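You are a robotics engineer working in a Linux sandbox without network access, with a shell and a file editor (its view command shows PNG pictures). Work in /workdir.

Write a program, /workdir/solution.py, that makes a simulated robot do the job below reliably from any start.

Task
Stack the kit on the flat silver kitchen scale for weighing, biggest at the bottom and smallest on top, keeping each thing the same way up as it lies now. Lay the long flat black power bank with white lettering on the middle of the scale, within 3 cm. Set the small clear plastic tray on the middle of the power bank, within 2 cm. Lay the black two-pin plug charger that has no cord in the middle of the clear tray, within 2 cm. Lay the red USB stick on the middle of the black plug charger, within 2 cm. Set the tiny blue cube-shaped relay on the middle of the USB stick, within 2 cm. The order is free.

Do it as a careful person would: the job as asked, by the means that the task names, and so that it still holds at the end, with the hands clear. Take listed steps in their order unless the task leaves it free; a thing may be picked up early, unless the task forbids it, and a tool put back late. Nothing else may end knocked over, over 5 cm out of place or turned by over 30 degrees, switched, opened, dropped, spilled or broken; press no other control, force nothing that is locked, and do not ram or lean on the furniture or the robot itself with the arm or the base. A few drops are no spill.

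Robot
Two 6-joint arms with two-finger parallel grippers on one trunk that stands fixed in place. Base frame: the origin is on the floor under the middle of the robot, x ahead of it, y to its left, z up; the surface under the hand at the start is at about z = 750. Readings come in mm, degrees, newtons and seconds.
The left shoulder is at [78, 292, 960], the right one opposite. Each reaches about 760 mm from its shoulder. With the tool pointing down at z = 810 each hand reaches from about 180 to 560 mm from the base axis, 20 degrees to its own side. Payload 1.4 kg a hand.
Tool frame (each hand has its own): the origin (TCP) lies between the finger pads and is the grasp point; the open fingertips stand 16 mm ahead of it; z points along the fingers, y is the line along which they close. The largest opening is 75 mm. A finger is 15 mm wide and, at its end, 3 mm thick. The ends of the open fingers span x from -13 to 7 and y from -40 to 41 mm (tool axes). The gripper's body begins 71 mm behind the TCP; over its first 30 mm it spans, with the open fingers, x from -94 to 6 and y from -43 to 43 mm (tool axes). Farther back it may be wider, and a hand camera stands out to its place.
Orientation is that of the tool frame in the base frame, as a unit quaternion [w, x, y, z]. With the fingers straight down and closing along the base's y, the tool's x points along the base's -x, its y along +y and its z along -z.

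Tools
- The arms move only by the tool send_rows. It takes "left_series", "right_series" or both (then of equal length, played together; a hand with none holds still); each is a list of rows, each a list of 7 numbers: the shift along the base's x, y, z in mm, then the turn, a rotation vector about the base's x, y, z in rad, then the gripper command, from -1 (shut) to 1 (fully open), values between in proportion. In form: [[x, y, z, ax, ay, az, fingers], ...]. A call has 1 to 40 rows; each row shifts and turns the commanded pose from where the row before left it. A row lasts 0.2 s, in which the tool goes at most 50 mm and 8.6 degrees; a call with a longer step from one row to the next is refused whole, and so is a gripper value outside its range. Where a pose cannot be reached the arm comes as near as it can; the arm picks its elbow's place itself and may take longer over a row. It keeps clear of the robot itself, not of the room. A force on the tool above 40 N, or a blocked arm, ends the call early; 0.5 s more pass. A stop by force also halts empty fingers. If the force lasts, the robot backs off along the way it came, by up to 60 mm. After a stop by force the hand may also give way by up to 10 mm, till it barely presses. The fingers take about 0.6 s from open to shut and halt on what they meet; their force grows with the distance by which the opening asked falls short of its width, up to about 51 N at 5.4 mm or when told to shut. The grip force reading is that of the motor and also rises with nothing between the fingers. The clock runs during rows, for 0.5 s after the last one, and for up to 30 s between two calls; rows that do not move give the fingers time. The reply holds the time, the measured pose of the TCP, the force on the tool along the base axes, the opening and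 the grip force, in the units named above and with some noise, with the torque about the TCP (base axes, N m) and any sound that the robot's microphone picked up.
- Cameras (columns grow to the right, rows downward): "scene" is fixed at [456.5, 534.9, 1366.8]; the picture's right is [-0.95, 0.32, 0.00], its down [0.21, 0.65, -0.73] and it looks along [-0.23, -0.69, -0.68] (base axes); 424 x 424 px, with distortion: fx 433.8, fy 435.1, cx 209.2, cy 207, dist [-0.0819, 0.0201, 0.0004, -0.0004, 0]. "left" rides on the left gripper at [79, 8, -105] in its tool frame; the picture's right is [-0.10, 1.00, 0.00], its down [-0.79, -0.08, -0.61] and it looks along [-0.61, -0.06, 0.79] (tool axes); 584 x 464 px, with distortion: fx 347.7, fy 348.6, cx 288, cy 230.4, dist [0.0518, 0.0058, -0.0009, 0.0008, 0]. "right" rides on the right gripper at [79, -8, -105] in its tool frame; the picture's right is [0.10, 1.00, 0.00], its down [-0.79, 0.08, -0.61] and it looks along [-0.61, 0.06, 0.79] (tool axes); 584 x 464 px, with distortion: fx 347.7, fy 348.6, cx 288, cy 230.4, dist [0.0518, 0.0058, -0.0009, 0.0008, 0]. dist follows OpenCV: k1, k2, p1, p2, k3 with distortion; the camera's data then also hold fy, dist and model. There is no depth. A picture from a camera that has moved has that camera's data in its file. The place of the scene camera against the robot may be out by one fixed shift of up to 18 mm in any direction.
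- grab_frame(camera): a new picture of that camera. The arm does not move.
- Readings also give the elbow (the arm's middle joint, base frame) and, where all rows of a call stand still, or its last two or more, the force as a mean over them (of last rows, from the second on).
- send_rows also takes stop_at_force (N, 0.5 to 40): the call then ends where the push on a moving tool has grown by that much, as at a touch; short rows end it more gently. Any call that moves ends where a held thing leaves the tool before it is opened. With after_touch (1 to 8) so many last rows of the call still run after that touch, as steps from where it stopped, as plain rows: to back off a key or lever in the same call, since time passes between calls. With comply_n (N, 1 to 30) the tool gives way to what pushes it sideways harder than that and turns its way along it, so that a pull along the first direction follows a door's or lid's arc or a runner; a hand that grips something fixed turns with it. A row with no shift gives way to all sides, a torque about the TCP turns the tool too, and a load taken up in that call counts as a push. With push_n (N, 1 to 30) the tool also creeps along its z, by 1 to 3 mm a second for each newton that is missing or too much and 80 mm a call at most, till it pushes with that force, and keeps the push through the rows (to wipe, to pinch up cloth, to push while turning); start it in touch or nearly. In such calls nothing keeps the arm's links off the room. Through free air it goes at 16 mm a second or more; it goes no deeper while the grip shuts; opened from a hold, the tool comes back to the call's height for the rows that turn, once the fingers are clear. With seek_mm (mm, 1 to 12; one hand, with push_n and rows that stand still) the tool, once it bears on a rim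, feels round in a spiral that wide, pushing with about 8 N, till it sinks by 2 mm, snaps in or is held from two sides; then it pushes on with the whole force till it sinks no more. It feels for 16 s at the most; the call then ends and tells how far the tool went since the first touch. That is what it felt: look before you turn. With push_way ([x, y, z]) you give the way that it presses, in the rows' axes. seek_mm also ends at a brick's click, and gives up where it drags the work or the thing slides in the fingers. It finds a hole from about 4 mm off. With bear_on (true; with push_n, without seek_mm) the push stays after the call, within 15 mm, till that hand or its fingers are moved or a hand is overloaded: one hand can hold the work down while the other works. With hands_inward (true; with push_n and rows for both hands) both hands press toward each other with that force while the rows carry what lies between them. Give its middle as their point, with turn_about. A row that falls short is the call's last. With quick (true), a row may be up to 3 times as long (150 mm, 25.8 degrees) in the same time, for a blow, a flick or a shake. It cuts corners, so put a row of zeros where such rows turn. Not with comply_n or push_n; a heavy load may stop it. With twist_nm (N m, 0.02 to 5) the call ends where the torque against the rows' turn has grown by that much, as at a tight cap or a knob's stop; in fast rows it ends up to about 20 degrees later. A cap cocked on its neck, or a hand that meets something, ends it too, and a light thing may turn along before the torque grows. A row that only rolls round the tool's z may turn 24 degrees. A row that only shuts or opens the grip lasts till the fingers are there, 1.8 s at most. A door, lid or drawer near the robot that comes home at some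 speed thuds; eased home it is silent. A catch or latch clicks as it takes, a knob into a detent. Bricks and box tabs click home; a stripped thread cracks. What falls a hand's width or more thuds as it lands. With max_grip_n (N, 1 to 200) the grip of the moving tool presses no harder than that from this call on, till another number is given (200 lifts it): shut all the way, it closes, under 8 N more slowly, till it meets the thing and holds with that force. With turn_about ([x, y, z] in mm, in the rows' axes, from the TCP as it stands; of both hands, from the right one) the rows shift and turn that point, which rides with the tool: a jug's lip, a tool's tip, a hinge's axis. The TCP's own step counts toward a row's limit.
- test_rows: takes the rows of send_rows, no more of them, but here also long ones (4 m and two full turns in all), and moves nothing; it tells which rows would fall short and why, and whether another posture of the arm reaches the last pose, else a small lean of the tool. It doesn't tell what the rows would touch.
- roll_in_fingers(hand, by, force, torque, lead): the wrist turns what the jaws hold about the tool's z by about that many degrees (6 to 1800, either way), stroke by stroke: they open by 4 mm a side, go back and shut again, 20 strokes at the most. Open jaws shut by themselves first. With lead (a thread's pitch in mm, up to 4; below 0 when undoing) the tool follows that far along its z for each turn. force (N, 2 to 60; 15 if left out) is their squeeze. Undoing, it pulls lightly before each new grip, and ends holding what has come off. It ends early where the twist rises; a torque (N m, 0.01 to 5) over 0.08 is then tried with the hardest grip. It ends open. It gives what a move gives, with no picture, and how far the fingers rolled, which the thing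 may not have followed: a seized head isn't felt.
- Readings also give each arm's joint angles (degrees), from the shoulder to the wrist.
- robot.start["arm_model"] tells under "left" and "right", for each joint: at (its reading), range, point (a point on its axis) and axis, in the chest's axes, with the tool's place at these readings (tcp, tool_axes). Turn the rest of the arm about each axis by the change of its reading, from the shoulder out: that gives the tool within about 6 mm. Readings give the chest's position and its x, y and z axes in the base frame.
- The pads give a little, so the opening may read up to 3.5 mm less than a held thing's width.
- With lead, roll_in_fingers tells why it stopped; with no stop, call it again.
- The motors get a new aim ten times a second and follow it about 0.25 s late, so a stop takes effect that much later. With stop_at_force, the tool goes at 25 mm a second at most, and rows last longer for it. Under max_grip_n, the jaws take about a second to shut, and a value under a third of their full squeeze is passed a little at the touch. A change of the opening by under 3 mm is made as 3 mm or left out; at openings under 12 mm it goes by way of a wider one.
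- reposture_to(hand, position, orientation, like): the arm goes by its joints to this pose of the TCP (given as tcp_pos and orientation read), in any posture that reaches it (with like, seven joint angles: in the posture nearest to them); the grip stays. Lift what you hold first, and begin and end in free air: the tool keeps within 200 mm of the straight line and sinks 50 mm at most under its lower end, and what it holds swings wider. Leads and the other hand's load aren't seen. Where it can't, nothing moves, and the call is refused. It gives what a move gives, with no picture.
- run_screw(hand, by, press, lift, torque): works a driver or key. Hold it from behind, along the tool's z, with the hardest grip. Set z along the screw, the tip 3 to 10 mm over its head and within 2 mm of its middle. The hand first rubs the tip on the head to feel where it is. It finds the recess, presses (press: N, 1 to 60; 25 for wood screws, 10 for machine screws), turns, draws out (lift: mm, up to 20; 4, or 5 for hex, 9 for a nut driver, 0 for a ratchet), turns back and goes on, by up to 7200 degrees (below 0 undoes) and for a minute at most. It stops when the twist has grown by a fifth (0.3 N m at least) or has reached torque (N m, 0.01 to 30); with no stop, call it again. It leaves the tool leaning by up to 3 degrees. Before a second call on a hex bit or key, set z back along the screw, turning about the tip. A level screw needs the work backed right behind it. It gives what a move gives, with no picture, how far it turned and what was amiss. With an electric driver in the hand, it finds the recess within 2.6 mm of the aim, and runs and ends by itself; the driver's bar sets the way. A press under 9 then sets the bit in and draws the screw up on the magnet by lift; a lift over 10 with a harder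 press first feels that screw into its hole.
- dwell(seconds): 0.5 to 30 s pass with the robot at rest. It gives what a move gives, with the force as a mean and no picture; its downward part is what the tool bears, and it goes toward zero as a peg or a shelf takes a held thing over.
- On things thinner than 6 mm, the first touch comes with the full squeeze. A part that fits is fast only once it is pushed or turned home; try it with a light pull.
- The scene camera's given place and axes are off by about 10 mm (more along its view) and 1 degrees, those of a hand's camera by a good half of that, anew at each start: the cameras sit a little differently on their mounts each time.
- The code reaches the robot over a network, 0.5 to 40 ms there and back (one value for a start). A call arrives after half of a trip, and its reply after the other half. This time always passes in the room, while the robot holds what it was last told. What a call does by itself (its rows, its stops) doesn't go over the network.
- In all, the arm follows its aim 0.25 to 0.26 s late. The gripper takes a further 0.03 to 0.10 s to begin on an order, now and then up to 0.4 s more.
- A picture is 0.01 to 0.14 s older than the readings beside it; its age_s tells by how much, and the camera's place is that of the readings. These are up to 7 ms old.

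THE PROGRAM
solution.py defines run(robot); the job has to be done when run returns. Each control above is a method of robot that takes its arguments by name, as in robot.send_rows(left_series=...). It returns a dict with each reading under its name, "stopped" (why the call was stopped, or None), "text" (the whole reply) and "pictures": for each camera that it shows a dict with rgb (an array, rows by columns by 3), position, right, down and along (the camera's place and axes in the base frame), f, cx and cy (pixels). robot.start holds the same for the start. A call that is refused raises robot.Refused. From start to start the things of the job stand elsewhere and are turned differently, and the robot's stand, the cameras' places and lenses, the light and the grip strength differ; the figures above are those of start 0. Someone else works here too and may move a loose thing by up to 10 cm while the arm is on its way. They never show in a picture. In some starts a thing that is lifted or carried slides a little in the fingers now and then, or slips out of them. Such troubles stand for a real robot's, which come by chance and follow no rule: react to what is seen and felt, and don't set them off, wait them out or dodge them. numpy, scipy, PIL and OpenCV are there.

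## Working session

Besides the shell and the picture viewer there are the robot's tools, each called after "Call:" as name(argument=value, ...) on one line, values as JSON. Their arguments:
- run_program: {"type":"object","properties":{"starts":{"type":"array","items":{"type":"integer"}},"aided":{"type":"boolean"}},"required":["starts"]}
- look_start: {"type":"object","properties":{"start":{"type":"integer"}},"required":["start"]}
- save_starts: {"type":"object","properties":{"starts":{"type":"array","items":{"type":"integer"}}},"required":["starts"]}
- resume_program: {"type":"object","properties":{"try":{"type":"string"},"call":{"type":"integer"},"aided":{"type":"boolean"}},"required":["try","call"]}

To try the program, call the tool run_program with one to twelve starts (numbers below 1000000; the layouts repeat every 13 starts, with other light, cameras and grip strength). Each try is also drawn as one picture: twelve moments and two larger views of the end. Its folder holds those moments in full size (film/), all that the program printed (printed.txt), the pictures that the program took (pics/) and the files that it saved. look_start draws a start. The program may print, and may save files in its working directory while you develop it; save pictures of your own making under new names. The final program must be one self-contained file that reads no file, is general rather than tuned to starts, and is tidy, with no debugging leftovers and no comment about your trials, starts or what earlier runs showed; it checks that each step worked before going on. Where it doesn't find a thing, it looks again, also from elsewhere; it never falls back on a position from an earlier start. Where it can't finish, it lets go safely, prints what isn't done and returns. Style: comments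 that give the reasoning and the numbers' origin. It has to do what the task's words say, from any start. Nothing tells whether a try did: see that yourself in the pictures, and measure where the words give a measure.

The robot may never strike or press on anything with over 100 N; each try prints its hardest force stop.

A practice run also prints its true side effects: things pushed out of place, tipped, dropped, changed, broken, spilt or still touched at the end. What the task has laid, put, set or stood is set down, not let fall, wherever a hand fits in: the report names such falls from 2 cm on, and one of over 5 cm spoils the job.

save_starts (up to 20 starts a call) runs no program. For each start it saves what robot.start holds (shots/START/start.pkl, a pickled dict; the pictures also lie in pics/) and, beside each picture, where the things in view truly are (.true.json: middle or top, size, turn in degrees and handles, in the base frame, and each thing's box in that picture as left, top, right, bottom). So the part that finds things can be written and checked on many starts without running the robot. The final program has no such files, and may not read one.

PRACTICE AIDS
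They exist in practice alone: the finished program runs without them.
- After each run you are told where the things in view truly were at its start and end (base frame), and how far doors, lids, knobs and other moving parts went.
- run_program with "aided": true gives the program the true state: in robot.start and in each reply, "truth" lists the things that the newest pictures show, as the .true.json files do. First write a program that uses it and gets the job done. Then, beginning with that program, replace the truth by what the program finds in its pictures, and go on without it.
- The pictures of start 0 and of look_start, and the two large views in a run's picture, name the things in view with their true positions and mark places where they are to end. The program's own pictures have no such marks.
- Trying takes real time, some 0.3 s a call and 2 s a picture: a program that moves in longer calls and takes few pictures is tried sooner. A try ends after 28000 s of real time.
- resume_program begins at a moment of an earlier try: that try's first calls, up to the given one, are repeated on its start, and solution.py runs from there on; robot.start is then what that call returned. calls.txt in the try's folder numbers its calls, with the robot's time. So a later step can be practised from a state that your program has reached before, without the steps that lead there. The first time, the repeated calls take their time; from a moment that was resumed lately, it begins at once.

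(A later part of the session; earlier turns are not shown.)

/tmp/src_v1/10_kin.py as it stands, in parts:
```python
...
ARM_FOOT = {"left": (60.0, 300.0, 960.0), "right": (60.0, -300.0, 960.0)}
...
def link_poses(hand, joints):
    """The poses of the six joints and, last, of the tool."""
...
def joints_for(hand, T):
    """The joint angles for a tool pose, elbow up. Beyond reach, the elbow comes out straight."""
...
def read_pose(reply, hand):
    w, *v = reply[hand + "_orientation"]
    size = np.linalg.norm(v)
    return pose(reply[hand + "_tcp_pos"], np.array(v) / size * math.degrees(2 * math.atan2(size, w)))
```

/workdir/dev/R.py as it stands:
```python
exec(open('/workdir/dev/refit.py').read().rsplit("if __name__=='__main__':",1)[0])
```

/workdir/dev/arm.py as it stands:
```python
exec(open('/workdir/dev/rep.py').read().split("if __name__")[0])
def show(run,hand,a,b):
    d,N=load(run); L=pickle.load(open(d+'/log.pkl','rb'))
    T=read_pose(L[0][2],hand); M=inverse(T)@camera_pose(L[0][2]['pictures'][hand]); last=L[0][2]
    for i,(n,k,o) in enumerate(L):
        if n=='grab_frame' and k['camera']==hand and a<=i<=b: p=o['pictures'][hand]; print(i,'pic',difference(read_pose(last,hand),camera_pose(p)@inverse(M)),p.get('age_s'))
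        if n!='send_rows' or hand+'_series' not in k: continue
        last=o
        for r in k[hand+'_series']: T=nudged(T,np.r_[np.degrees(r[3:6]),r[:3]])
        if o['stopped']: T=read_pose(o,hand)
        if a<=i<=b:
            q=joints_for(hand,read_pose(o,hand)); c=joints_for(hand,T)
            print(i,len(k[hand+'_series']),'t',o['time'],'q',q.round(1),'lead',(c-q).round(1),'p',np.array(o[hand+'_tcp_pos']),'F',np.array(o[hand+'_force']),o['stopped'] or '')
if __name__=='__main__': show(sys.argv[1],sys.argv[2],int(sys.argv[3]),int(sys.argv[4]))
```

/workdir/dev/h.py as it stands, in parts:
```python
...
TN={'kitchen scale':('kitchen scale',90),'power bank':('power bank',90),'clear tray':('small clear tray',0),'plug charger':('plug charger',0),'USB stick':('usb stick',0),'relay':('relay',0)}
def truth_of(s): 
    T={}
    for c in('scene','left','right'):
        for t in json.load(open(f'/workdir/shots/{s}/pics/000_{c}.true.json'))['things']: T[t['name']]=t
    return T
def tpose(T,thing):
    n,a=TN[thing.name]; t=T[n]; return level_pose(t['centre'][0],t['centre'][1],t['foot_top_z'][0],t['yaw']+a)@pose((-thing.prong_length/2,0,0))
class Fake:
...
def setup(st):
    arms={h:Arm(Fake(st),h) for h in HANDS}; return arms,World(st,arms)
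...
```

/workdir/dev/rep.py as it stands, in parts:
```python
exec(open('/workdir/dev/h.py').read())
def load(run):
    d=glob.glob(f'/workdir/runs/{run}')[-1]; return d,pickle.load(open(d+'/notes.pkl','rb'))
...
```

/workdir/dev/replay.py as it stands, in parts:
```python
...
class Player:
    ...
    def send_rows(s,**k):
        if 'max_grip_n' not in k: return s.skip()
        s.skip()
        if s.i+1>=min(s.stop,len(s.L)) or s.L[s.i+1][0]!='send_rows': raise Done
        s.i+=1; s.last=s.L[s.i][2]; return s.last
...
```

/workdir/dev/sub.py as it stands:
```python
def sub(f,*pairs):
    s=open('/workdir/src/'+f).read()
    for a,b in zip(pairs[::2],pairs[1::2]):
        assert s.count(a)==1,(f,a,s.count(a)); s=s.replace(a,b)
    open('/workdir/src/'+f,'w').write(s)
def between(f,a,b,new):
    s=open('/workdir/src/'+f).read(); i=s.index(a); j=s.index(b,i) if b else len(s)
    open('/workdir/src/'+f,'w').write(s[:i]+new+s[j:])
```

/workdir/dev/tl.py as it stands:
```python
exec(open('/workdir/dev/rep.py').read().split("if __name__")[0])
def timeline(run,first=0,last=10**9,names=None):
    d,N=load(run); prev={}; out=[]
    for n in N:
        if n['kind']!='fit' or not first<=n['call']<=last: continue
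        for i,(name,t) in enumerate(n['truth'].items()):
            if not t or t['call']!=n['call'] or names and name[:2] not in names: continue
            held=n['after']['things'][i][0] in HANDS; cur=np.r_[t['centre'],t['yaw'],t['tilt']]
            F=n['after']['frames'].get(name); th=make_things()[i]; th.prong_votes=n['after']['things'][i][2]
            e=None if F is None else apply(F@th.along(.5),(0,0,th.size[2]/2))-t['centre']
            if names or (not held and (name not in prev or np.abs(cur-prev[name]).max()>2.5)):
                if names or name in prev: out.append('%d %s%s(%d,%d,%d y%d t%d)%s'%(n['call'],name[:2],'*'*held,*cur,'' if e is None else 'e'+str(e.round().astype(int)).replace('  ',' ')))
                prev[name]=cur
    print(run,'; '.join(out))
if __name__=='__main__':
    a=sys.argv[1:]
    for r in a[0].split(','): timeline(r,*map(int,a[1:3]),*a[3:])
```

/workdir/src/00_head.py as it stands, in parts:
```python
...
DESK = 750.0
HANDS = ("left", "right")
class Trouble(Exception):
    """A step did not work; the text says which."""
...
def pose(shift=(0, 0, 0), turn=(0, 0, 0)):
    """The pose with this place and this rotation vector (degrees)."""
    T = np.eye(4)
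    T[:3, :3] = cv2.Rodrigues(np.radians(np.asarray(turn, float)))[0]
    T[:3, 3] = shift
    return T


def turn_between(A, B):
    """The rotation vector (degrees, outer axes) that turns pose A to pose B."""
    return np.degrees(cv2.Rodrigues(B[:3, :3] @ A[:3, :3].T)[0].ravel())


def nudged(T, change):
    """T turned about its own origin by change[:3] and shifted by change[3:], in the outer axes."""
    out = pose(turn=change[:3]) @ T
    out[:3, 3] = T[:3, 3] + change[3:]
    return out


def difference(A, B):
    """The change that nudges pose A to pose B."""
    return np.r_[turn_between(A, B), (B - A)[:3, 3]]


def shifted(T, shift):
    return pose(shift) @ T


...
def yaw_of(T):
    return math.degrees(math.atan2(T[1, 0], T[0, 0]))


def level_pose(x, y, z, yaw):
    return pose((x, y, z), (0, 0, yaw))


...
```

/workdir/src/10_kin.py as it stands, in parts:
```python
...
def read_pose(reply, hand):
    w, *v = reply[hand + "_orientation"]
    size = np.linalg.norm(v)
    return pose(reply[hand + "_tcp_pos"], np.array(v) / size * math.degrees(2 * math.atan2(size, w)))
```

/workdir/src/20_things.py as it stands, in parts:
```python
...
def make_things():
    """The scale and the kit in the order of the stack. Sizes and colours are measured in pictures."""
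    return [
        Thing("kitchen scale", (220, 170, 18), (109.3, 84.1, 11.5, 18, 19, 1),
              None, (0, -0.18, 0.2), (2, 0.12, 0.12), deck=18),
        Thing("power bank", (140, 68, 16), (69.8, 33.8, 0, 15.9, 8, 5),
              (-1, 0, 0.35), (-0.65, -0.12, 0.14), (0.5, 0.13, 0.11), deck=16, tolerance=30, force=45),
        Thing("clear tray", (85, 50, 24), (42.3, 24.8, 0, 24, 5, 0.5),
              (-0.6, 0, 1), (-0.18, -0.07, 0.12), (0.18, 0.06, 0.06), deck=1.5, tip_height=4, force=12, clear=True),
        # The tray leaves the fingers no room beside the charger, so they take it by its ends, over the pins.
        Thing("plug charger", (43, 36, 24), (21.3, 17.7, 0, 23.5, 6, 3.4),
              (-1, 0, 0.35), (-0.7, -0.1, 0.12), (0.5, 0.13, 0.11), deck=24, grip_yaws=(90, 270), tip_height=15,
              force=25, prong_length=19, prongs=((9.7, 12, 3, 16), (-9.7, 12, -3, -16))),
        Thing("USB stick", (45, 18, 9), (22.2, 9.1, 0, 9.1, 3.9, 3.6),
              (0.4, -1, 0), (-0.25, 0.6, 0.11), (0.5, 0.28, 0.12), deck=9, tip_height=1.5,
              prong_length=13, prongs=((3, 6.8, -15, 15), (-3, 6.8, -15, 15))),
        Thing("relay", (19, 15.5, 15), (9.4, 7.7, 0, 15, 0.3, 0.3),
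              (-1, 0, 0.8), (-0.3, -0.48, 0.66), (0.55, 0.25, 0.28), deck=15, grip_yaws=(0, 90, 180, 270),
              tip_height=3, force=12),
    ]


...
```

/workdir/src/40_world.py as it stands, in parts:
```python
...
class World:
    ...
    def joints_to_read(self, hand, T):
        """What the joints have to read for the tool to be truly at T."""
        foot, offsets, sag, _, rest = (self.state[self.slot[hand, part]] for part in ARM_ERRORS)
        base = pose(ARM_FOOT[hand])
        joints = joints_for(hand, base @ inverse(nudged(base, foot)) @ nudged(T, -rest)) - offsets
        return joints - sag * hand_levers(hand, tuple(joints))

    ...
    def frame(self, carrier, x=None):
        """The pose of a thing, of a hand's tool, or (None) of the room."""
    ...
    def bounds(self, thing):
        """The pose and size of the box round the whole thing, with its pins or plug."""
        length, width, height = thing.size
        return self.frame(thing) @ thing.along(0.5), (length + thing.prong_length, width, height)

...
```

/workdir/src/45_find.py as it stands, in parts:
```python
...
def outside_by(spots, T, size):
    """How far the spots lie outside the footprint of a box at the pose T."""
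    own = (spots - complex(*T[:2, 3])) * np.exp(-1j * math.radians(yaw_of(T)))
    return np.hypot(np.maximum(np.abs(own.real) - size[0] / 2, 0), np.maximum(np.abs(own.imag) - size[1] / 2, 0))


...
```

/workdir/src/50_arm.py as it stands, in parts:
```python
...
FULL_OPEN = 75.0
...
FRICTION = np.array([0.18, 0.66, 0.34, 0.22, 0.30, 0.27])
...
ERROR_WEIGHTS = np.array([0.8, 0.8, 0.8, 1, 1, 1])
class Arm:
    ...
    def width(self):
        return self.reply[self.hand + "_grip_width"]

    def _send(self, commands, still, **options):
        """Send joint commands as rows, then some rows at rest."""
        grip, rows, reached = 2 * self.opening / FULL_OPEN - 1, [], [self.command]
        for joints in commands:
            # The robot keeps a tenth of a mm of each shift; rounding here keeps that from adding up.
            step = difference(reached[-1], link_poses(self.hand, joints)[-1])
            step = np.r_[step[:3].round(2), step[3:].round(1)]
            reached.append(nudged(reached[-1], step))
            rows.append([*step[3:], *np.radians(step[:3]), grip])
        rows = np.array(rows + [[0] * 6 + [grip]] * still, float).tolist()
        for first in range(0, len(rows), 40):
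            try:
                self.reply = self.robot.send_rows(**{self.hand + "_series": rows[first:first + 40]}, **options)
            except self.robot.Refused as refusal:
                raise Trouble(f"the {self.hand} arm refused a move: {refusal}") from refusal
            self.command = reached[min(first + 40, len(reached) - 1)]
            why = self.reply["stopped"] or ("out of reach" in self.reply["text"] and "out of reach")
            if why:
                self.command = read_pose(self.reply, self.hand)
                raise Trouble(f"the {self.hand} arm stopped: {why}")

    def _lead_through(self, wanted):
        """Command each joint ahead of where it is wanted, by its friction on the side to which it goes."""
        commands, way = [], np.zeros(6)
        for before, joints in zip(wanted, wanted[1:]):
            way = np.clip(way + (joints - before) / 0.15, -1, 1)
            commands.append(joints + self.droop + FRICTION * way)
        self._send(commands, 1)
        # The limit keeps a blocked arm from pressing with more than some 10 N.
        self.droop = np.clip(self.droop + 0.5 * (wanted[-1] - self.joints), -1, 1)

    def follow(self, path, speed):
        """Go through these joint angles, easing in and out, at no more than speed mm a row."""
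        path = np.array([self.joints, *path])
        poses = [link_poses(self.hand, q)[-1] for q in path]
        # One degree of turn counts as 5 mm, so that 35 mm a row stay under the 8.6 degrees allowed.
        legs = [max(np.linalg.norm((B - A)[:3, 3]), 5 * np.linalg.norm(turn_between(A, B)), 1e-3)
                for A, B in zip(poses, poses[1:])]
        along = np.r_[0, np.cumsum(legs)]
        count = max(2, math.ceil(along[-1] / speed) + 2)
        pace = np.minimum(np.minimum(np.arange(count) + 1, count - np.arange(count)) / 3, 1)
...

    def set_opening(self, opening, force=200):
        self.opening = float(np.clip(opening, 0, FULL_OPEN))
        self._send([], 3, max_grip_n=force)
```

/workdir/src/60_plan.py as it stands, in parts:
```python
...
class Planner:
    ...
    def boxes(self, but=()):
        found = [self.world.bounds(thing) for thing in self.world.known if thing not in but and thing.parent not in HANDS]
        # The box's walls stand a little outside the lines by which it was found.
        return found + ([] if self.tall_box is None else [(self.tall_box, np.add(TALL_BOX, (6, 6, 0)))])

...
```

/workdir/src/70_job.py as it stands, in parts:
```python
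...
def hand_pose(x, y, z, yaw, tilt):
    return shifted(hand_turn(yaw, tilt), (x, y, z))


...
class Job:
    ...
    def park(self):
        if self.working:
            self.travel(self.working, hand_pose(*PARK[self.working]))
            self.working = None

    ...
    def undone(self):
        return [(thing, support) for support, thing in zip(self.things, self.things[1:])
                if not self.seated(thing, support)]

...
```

View /workdir/runs/010_start4/film.png

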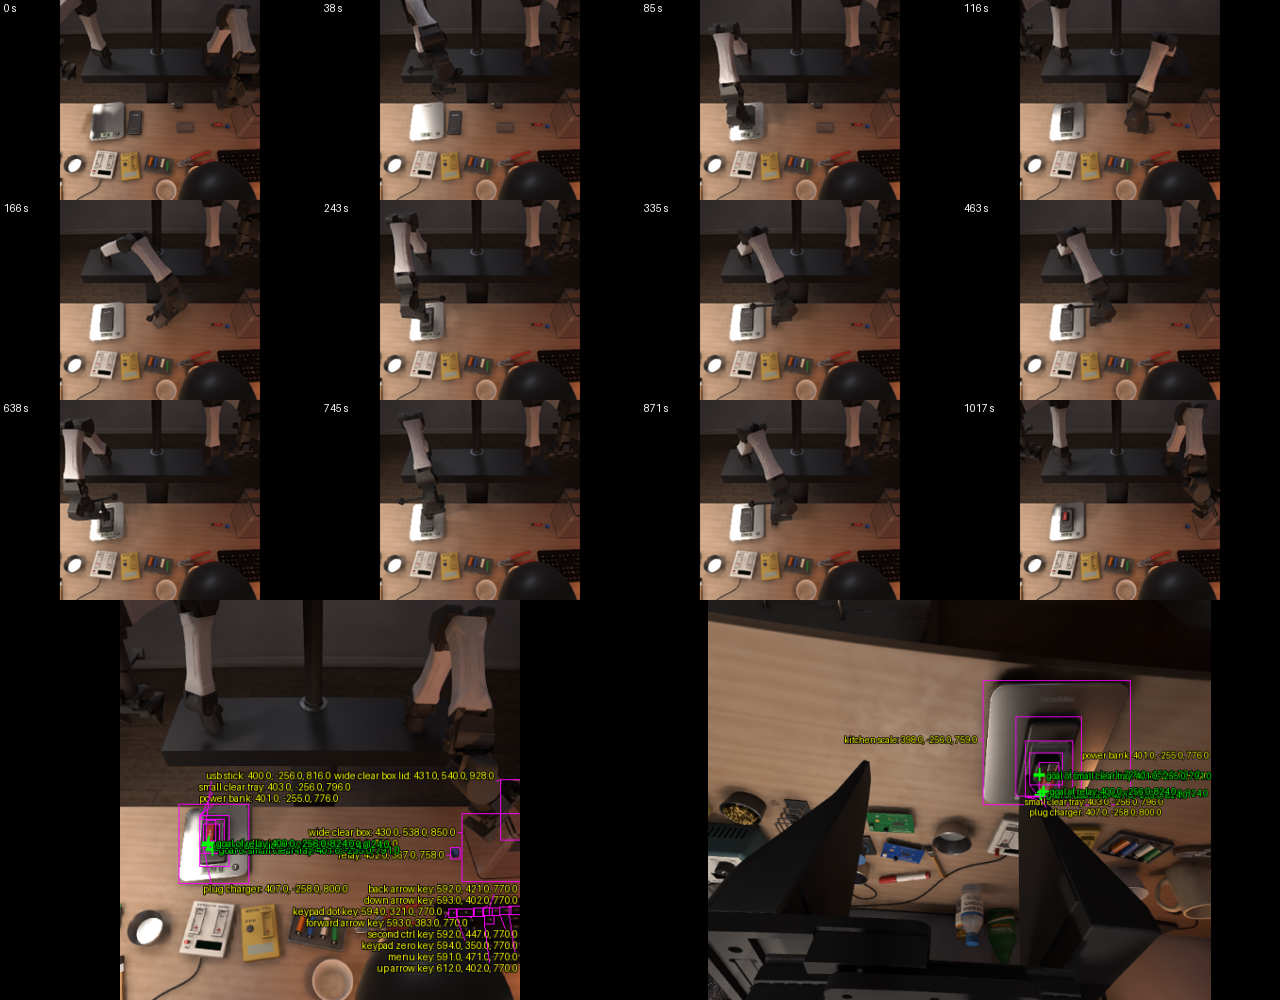

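```bash
cd /workdir && export OMP_NUM_THREADS=1 && python dev/rep.py 010_start25 | tail -2 | cut -c1-400;  python dev/rep.py 010_start21 | cut -c1-600; python dev/tl.py 010_start21 20 60 po; python dev/arm.py 010_start21 left 24 44 | cut -c1-150;  python dev/arm.py 010_start21 right 24 44 | cut -c1-150; python dev/rep.py p 010_start21 "[25,29,32,39,41,43]" "cols=3,w=440" 2>&1 | tail -1; grep grab runs/010_start21/calls.txt | tail -8
```

```text
159 PLAN re l t6 l0 ->(410,20) TROUBLE(159 the left arm has no free way) 
159 PLAN re l t6 l0 ->(410,20) TROUBLE(159 the left arm has no free way) END 160 cpu51
== 010_start21adopt-ki adopt-po adopt-cl adopt-pl adopt-US adopt-re [5 ] [7 ] [9 ] [11 ] [14 ] [16 ] [18 ] [20 ] adopt-pl adopt-re 
21 PLAN po r t0 l0 ->ki(381,-221) [23 po9/8 pl6/3] w75.0 s0:0.8 [26 po9/9] s3:1.2 [31 po9/9] s1:0.9 w67.6 TROUBLE(34 the right arm stopped: stopped in row 6 (right hand): the held thing left the tool; the commanded pose is now the measured one) w74.9 w74.9 [39 ] adopt-po 
39 PLAN po r t0 l0 ->ki(381,-220) [41 po0/8 pl5/4] adopt-po TROUBLE(41 the power bank lies otherwise than was planned for) 
41 PLAN po r t0 l0 ->ki(381,-220) [43 po0/7] adopt-po TROUBLE(43 the power bank lies otherwise than was planned for) TROUBLE(43 neither arm can take the power bank from where it lies) TROUBLE(43 neither arm can take the power bank from where it lies) TROUBLE(43 neither arm can take the power bank from where it lies) TROUBLE(43 neither arm can take the power bank from where it lies) TROUBLE(43 neither arm can take the power bank from where it lies) TROUBLE(43 neither arm can take the power bank from where it lies) TROUBLE(43 neither arm can take the power bank from where it lies) TROUBLE(43 nei
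010_start21 20 po(380,-40,758 y-90 t0)e[ 0 -1 0]; 23 po(380,-40,758 y-90 t0)e[1 0 0]; 26 po(380,-40,758 y-90 t0)e[1 0 0]; 31 po(380,-40,758 y-90 t0)e[1 0 0]; 39 po(378,-42,758 y-90 t0); 41 po(331,-15,758 y-89 t0)e[ 47 -28  0]; 43 po(295,6,758 y-90 t0)e[ 39 -23  0]
24 3 t 63.6 q [35.1 44.4 74.9 61.5 -1.3 35.4] lead [ 0.2  0.9 -0.9  0.5  0.2  0.3] p [378.  -41.2 841.7] F [-4.  -3.   0.1] 
25 9 t 65.9 q [35.3 48.8 79.2 52.7 -1.4 35.7] lead [ 0.2  0.8  0.2 -0.4 -0.1  0.1] p [377.7 -38.9 791.2] F [ 0.2 -0.8  1.5] 
26 pic [ 0.05  0.09 -0.   -0.26 -0.14  0.19] 0.024
27 6 t 68.0 q [35.4 51.1 80.3 49.6 -1.4 35.8] lead [ 0.1  0.4  0.5 -0.8 -0.2 -0.1] p [376.5 -38.6 769.9] F [-2.4 -2.   1.4] 
28 3 t 69.2 q [35.4 51.  79.9 49.5 -1.5 35.7] lead [ 0.1 -0.6  0.2 -0.3  0.1 -0.1] p [379.5 -36.7 771.6] F [ 0.8 -0.7 -0.9] 
29 3 t 70.3 q [35.3 51.  80.  49.5 -1.5 35.8] lead [ 0.1 -0.1  0.6 -0.   0.1 -0.2] p [378.9 -37.5 771.4] F [2.4 2.3 0. ] 
30 3 t 71.4 q [35.3 51.  80.  49.5 -1.5 35.8] lead [ 0.2 -0.1  0.6 -0.1  0.1 -0.3] p [378.8 -37.5 771.3] F [1.6 0.8 0. ] 
31 pic [-0.01  0.04  0.05 -0.15 -0.11  0.03] 0.026
32 3 t 72.9 q [35.4 51.1 80.4 49.2 -1.4 35.6] lead [-0.   0.5  0.3 -0.1  0.  -0.1] p [377.5 -38.6 769.2] F [-1.2 -1.8  1. ] 
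33 3 t 74.3 q [35.4 51.1 80.4 49.3 -1.3 35.7] lead [-0.1  0.4  0.3 -0.2 -0.1 -0.2] p [377.2 -38.5 769.3] F [-2.4 -2.8  1. ] 
34 6 t 77.0 q [35.4 48.4 79.4 52.6 -1.3 35.4] lead [0. 0. 0. 0. 0. 0.] p [378.1 -38.7 793. ] F [ 1.6  1.3 -0.1] stopped in row 6 (right hand): the hel
35 3 t 78.5 q [35.3 48.4 79.4 52.8 -1.3 35.4] lead [ 0.1 -0.   0.  -0.3  0.  -0. ] p [377.5 -39.5 793.2] F [-1.2 -1.   0.1] 
36 12 t 81.4 q [35.1 43.2 71.3 66.7 -1.4 35.2] lead [ 0.  -0.9 -0.3 -0.1  0.  -0.2] p [377.2 -41.6 866.6] F [ 0.8  1.5 -1.4] 
37 3 t 82.6 q [35.1 43.2 71.3 66.7 -1.4 35.2] lead [-0.  -0.9 -0.3 -0.1  0.  -0.2] p [377.2 -41.5 866.6] F [ 0.9 -0.8 -1.4] 
38 10 t 85.2 q [38.6 36.2 65.4 78.9 -1.4  0.5] lead [ 0.2 -1.   0.2 -0.5 -0.1 -0.6] p [356.2 -58.1 942.6] F [ 0.7 -0.7 -2.5] 
39 pic [-0.05 -0.03 -0.04  0.06 -1.07  0.17] 0.029
40 10 t 88.5 q [35.  44.  75.3 61.7 -1.6 34.5] lead [ 0.1  0.   1.  -1.   0.1  0.5] p [376.2 -42.8 843.6] F [-1.9  0.2  1.1] 
41 pic [ 0.03  0.03 -0.02 -0.2  -0.21  0.14] 0.03
42 5 t 91.1 q [41.  39.  83.3 58.  -1.4 41. ] lead [ 0.5 -0.8  0.5 -0.8  0.3  0.4] p [333.5 -18.8 845.4] F [ 4.   3.1 -0.1] 
43 pic [-0.03  0.01 -0.04  0.08 -0.17 -0.09] 0.038
44 18 t 115.8 q [-31.3 -16.7 106.2  83.   -5.2 -30.6] lead [ 0.4 -0.1  0.  -0.1 -0.2  0.5] p [ 212.7 -401.3 1030.3] F [-0.8  2.  -2.2] 
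KeyError: 25
18 38.5 s grab_frame
20 41.8 s grab_frame
23 62.1 s grab_frame
26 66.0 s grab_frame
31 71.5 s grab_frame
39 85.2 s grab_frame
41 88.5 s grab_frame
43 91.1 s grab_frame
```

```bash
cd /workdir && export OMP_NUM_THREADS=1 && python dev/rep.py p 010_start21 "[39,41,43]" "cols=3,w=500"; python - <<'E'
exec(open('/workdir/dev/rep.py').read().split("if __name__")[0])
for s in range(13):
    T=truth_of(s); print(s,' '.join('%s(%d,%d,%d)'%(k[:2],*T[n]['centre'][:2],T[n]['yaw']) for k,(n,a) in TN.items() if n in T), T.get('wide clear box',{}).get('centre'))
E
```

```text
0 ki(430,-220,-90) po(430,-40,-90) cl(490,100,-90) pl(370,80,-90) US(350,190,-90) re(460,210,-90) [425.0, 481.0, 850.0]
1 ki(380,-120,-90) po(380,60,-90) cl(440,200,-90) pl(320,180,-90) US(300,290,-90) re(410,310,-90) [375.0, 581.0, 850.0]
2 ki(447,-156,-41) po(529,56,-90) cl(488,214,-90) pl(371,106,-90) US(403,270,-90) re(427,424,-88) [475.0, 581.0, 850.0]
3 ki(480,-170,-90) po(480,10,-90) cl(540,150,-90) pl(420,130,-90) US(400,240,-90) re(510,260,-90) [475.0, 531.0, 850.0]
4 ki(398,-256,97) po(407,-112,-90) cl(441,145,-90) pl(300,112,-90) US(420,314,-90) re(432,367,-159) [425.0, 531.0, 850.0]
5 ki(445,-193,126) po(420,21,-90) cl(563,93,-90) pl(437,204,-90) US(352,234,-90) re(540,286,152) [475.0, 531.0, 850.0]
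6 ki(451,-206,7) po(517,69,-90) cl(557,197,-90) pl(396,90,-90) US(454,345,-90) re(629,247,58) [525.0, 531.0, 850.0]
7 ki(414,-127,108) po(379,63,-90) cl(477,183,-90) pl(355,175,-90) US(304,256,-90) re(514,378,24) [425.0, 581.0, 850.0]
8 ki(380,-220,-90) po(380,-40,-90) cl(440,100,-90) pl(320,80,-90) US(300,190,-90) re(410,210,-90) [375.0, 481.0, 850.0]
9 ki(430,-220,-90) po(430,-40,-90) cl(490,100,-90) pl(370,80,-90) US(350,190,-90) re(460,210,-90) [425.0, 481.0, 850.0]
10 ki(424,-223,95) po(370,25,-90) cl(512,192,-90) pl(320,239,-90) US(293,163,-90) re(426,247,-33) [424.0, 581.0, 850.0]
11 ki(379,-262,173) po(468,-4,-90) cl(465,191,-90) pl(403,101,-90) US(293,299,-90) re(373,303,-65) [425.0, 531.0, 850.0]
12 ki(406,-465,8) po(411,-225,-90) cl(428,8,-90) pl(299,-115,-90) US(324,-39,-90) re(470,166,-6) None
```

View /workdir/view/s.png

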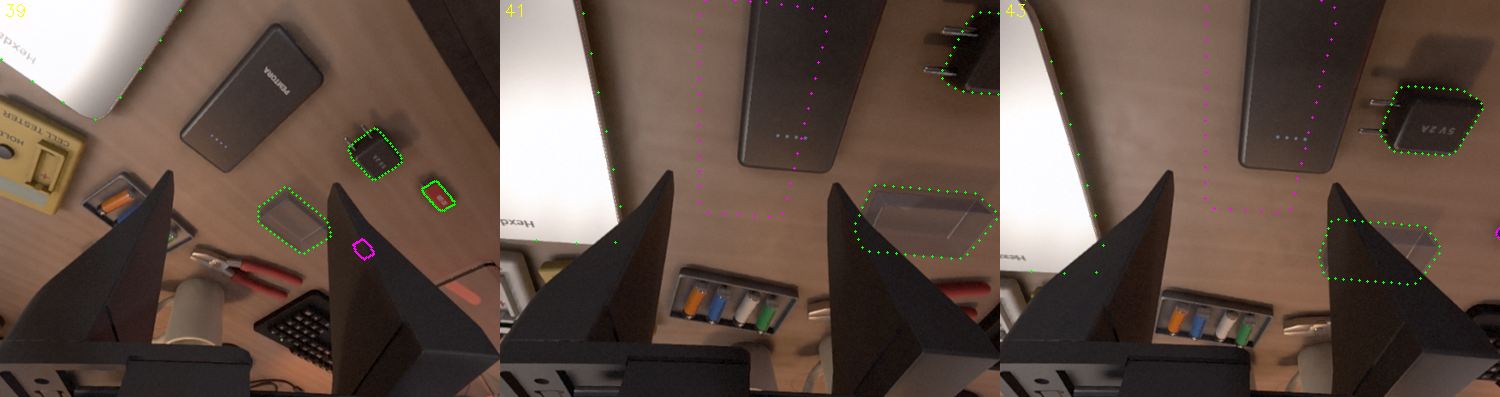

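```bash
cd /workdir && export OMP_NUM_THREADS=1 && python - <<'E'
exec(open('/workdir/dev/sub.py').read())
sub('20_things.py','deck=1.5, tip_height=4','deck=4, tip_height=4')
between('50_arm.py','    def _send(self','    def set_opening','''    def _send(self, commands, still, **options):
        """Send joint commands as rows, then some rows at rest."""
        grip, rows, reached = 2 * self.opening / FULL_OPEN - 1, [], [self.command]
        for joints in commands:
            step = difference(reached[-1], link_poses(self.hand, joints)[-1])
            parts = 1 + int(max(np.linalg.norm(step[:3]) / 8, np.linalg.norm(step[3:]) / 48))     # a row's limits
            # The robot keeps a tenth of a mm of each shift; rounding here keeps that from adding up.
            step = np.r_[(step[:3] / parts).round(2), (step[3:] / parts).round(1)]
            for _ in range(parts):
                reached.append(nudged(reached[-1], step))
                rows.append([*step[3:], *np.radians(step[:3]), grip])
        rows = np.array(rows + [[0] * 6 + [grip]] * still, float).tolist()
        for first in range(0, len(rows), 40):
            try:
                self.reply = self.robot.send_rows(**{self.hand + "_series": rows[first:first + 40]}, **options)
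            except self.robot.Refused as refusal:
                raise Trouble(f"the {self.hand} arm refused a move: {refusal}") from refusal
            self.command = reached[min(first + 40, len(reached) - 1)]
            why = self.reply["stopped"] or ("out of reach" in self.reply["text"] and "out of reach")
            if why:
                self.command = read_pose(self.reply, self.hand)
                raise Trouble(f"the {self.hand} arm stopped: {why}")

    def _lead_through(self, wanted, boldness=1.0):
        """Command each joint ahead of where it is wanted, by its friction on the side to which it goes."""
        commands, way = [], np.zeros(6)
        for before, joints in zip(wanted, wanted[1:]):
            way = np.clip(way + (joints - before) / 0.15, -1, 1)
            commands.append(joints + self.droop + boldness * FRICTION * way)
        self._send(commands, 1)
        # The limit keeps a blocked arm from pressing with more than some 10 N.
        self.droop = np.clip(self.droop + 0.5 * boldness * (wanted[-1] - self.joints), -1, 1)

    def follow(self, path, speed):
        """Go through these joint angles, easing in and out, at no more than speed mm a row."""
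        path = np.array([self.joints, *path])
        poses = [link_poses(self.hand, q)[-1] for q in path]
        # Near a straight elbow the wrist truly swings out, unseen by the readings, if this measure of
        # the stretch changes by more than 2 a row (measured with the hand's camera).
        stretches = np.abs(np.diff(1000 / np.maximum(path[:, 2] - 13.8, 10)))
        # One degree of turn counts as 5 mm, so that 35 mm a row stay under the 8.6 degrees allowed.
        legs = [max(np.linalg.norm((B - A)[:3, 3]), 5 * np.linalg.norm(turn_between(A, B)), stretch * speed / 1.3, 1e-3)
                for A, B, stretch in zip(poses, poses[1:], stretches)]
        along = np.r_[0, np.cumsum(legs)]
        count = max(2, math.ceil(along[-1] / speed) + 2)
        pace = np.minimum(np.minimum(np.arange(count) + 1, count - np.arange(count)) / 3, 1)
        stations = np.r_[0, np.cumsum(pace)] / pace.sum() * along[-1]
        wanted = np.array([np.interp(stations, along, path[:, j]) for j in range(6)]).T
        self._lead_through(wanted)
        # Friction alone leaves it within 10 mm and 1 degree.
        miss = difference(read_pose(self.reply, self.hand), poses[-1])
        if np.linalg.norm(miss[3:]) > 25 or np.linalg.norm(miss[:3]) > 4:
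            self.droop = np.zeros(6)
            self._lead_through(wanted[:-9:-1])
            raise Trouble(f"the {self.hand} arm met something on its way")

    def settle(self, goal, tolerance, tries=8):
        """Inch the joints toward the goal till the tool is within the tolerance. Returns the error that is left."""
        wanted = link_poses(self.hand, goal)[-1]
        slopes = np.array([difference(wanted, link_poses(self.hand, goal + step)[-1]) * ERROR_WEIGHTS
                           for step in np.eye(6)]).T
        boldness, before = 1.0, np.zeros(6)
        for left in range(tries, -1, -1):
            miss = difference(read_pose(self.reply, self.hand), wanted) * ERROR_WEIGHTS
            if np.linalg.norm(miss) < tolerance or not left:
                return np.linalg.norm(miss)
            # An overshoot shows that the friction is less than thought.
            boldness *= 0.6 if miss @ before < -0.3 * before @ before else min(1.15, 1 / boldness)
            before = miss
            # Damping leaves out the joint moves that cancel each other; each one adds its own scatter.
            step = slopes.T @ np.linalg.solve(slopes @ slopes.T + np.eye(6), miss)
            self._lead_through(np.linspace(self.joints, self.joints + 0.8 * step, 3), boldness)

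''')
E
cat > dev/plansim.py <<'E'
exec(open('/workdir/dev/h.py').read())
import collections
def alltruth(layout):
    T={}
    for s in (layout,layout+13,layout+26):
        if os.path.exists(f'/workdir/shots/{s}'): T.update(truth_of(s))
    return T
def build(layout):
    st=pickle.load(open(f'/workdir/shots/{layout}/start.pkl','rb')); arms,W=setup(st); T=alltruth(layout); P=Planner(W)
    for t in W.things: W.put(t,None,tpose(T,t),[.1]*6); t.prong_votes=1.
    b=T.get('wide clear box',{'centre':[425,381],'yaw':-89}); P.tall_box=level_pose(*b['centre'][:2],DESK,b['yaw']+90)
    g=np.mgrid[230:680:5,-330:380:5]; sp=(g[0]+1j*g[1]).ravel(); edge=b['centre'][0]-425+280-8
    other=[(level_pose(*t['centre'][:2],DESK,t['yaw']),t['size']) for n,t in T.items() if 'size' in t and n not in [v[0] for v in TN.values()] and t.get('foot_top_z',[0])[0]>740 and max(t['size'])<500]
    tk=sp.real<edge
    for B in other: tk|=outside_by(sp,*B)<=0
    P.clutter=sp[tk]; P.other=other; P.edge=edge
    return W,P
def setq(W,hand,q,width=75):
    T=link_poses(hand,q)[-1]; r=cv2.Rodrigues(T[:3,:3])[0].ravel(); a=np.linalg.norm(r)
    W.arms[hand].reply={hand+'_tcp_pos':T[:3,3],hand+'_orientation':[math.cos(a/2),*(r/a*math.sin(a/2))],hand+'_grip_width':width}
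def rim(T,size):
    u=np.linspace(-.5,.5,30); p=np.r_[u*size[0]+.5j*size[1],u*size[0]-.5j*size[1],.5*size[0]+1j*u*size[1],-.5*size[0]+1j*u*size[1],0]
    return complex(*T[:2,3])+p*np.exp(1j*math.radians(yaw_of(T)))
def shove(W,P,t,rng,gap=8):
    T0=W.frame(t)
    for _ in range(200):
        a=rng.uniform(0,6.283); d=rng.uniform(50,100); W.put(t,None,shifted(T0@pose(turn=(0,0,rng.uniform(-15,15))),(d*math.cos(a),d*math.sin(a),0)),[.1]*6)
        B=W.bounds(t); r=rim(*B)
        if r.real.min()>P.edge and all(outside_by(r,*b).min()>gap and outside_by(rim(*b),*B).min()>gap for b in P.boxes([t])+P.other) and min(math.dist(ARM_FOOT[h][:2],B[0][:2,3]) for h in HANDS)<590: return
    W.put(t,None,T0,[.1]*6)
class Sim(Job):
    def __init__(s,W,P):
        s.world,s.planner,s.things,s.arms=W,P,W.things,W.arms; s.working=None; s.grip=None; s.log=[]
        for h in HANDS:
            setq(W,h,joints_for(h,hand_pose(*PARK[h]))); a=W.arms[h]
            a.follow=lambda path,speed,h=h,a=a: setq(W,h,path[-1],a.width)
            a.settle=lambda goal,*x,h=h,a=a,**k: setq(W,h,goal,a.width)
            def so(o,f=200,h=h,a=a): a.opening=o; setq(W,h,a.joints,o if o else s.cur.size[s.grip.axis])
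            a.set_opening=so
    def picture(s,c): return None
    def look(s,v): return set(s.things),set()
    def check_hold(s,h,t): return s.look(None)
    def pick(s,hand,thing,grip,*a):
        s.cur=thing; R=grip.pose; s.log.append('%s:%s t%d l%d e%d'%(thing.name[:2],hand[0],round(math.degrees(math.atan2(-R[2,0],-R[2,2]))),grip.lean,s.world.joints_to_read(hand,s.world.frame(thing)@R)[2])); Job.pick(s,hand,thing,grip,*a)
def trial(layout,seed):
    W,P=build(layout); J=Sim(W,P); rng=np.random.default_rng(seed*13+layout); moved=set(); t0=time.time()
    try:
        for _ in range(20):
            if not J.undone(): break
            t=J.undone()[0][0]
            if seed and t not in moved: moved.add(t); shove(W,P,t,rng)
            J.step()
        else: raise Trouble('loop')
        J.park(); res='ok'
    except Trouble as e: res='%s at %s y%d'%(e,W.frame(t)[:2,3].round(),yaw_of(W.frame(t)))
    return res,J,time.time()-t0
if __name__=='__main__':
    for seed in eval(sys.argv[1]):
        for layout in eval(sys.argv[2]) if len(sys.argv)>2 else range(13):
            res,J,dt=trial(layout,seed)
            if res!='ok' or not seed or len(sys.argv)>3: print(seed,layout,res,'%.0fs'%dt,' | '.join(J.log if res=='ok' else J.log[-1:]),flush=True)
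E
python dev/plansim.py "[0]"
```

```text
0 0 ok 4s po:r t0 l0 e61 | cl:l t0 l0 e58 | cl:r t0 l0 e80 | pl:r t12 l0 e58 | US:l t0 l0 e120 | US:r t0 l0 e67 | re:l t0 l0 e90 | re:r t0 l0 e67
0 1 ok 2s po:r t6 l0 e58 | cl:l t24 l0 e103 | pl:l t24 l0 e144 | US:l t0 l0 e140 | US:r t0 l0 e74 | re:l t24 l0 e112
0 2 ok 19s po:l t30 l0 e79 | cl:l t0 l0 e80 | cl:r t12 l0 e58 | pl:r t18 l0 e55 | US:l t0 l0 e113 | US:r t0 l0 e68 | re:l t-6 l30 e140 | re:r t6 l0 e73
0 3 ok 6s po:r t18 l0 e58 | cl:l t0 l0 e60 | cl:r t6 l0 e54 | pl:l t0 l0 e84 | pl:r t0 l0 e67 | US:l t0 l0 e112 | US:r t6 l0 e68 | re:l t0 l0 e76 | re:r t0 l0 e67
0 4 ok 16s po:r t0 l0 e85 | cl:l t0 l0 e87 | cl:r t0 l0 e74 | pl:r t6 l0 e57 | US:l t-24 l0 e105 | US:r t0 l0 e59 | re:l t24 l24 e113 | re:r t0 l0 e66
0 5 ok 5s po:r t6 l0 e57 | cl:l t-12 l0 e45 | cl:r t0 l0 e59 | pl:l t0 l0 e86 | pl:r t0 l0 e67 | US:l t0 l0 e124 | US:r t0 l0 e67 | re:l t6 l0 e57 | re:r t0 l0 e69
0 6 the left arm has no free way at [557. 197.] y-89 2s cl:l t0 l0 e54
0 7 ok 6s po:r t6 l0 e57 | cl:l t24 l0 e91 | pl:l t0 l0 e110 | pl:r t0 l0 e73 | US:l t0 l0 e137 | US:r t0 l0 e60 | re:l t6 l0 e66 | re:r t0 l0 e62
0 8 ok 5s po:r t0 l0 e80 | cl:l t0 l0 e78 | cl:r t0 l0 e68 | pl:r t6 l0 e66 | US:r t24 l0 e57 | re:l t0 l0 e105 | re:r t0 l0 e67
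0 9 ok 5s po:r t0 l0 e61 | cl:l t0 l0 e58 | cl:r t0 l0 e80 | pl:r t12 l0 e58 | US:l t0 l0 e120 | US:r t0 l0 e67 | re:l t0 l0 e90 | re:r t0 l0 e67
0 10 ok 5s po:r t0 l0 e65 | cl:l t0 l0 e67 | cl:r t0 l0 e74 | pl:l t0 l0 e123 | pl:r t0 l0 e67 | US:r t18 l0 e59 | re:l t0 l0 e94 | re:r t0 l0 e67
0 11 ok 4s po:r t12 l0 e56 | cl:l t0 l0 e86 | cl:r t0 l0 e73 | pl:r t24 l0 e56 | US:l t0 l0 e142 | US:r t0 l0 e67 | re:l t12 l0 e125 | re:r t0 l0 e66
0 12 the left arm has no free way at [470. 166.] y-6 2s re:l t0 l0 e68
```

```bash
cd /workdir && export OMP_NUM_THREADS=1 && cat > /tmp/a.py <<'E'
exec(open('/workdir/dev/plansim.py').read().rsplit("if __name__",1)[0])
_w=within_range; bad=[]
def within_range(j,s):
    r=_w(j,s)
    if not r: bad.append((j.round(),link_poses('left',j)[-1][:3,3].round()))
    return r
for l in (6,12):
    bad.clear(); trial(l,0); print(l,*bad[-4:],sep='\n')
E
python /tmp/a.py
```

```text
6
(array([-17.,  76.,  25.,  79.,   0., -37.]), array([523., 129., 799.]))
(array([-11.,  81.,  14.,  85.,   0., -45.]), array([544., 170., 798.]))
(array([-28.,  80.,  14.,  87.,   0., -34.]), array([483.,  47., 813.]))
(array([-21.,  75.,  26.,  79.,   0., -34.]), array([510., 102., 799.]))
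12
(array([-14.,  36.,  54.,  89.,   1.,  -9.]), array([429., 197., 993.]))
(array([-14.,  34.,  57.,  89.,   0.,  -8.]), array([419., 205., 992.]))
(array([-15.,  39.,  49.,  90.,   1., -10.]), array([440., 189., 994.]))
(array([-14.,  34.,  57.,  89.,   0.,  -8.]), array([419., 205., 992.]))
```

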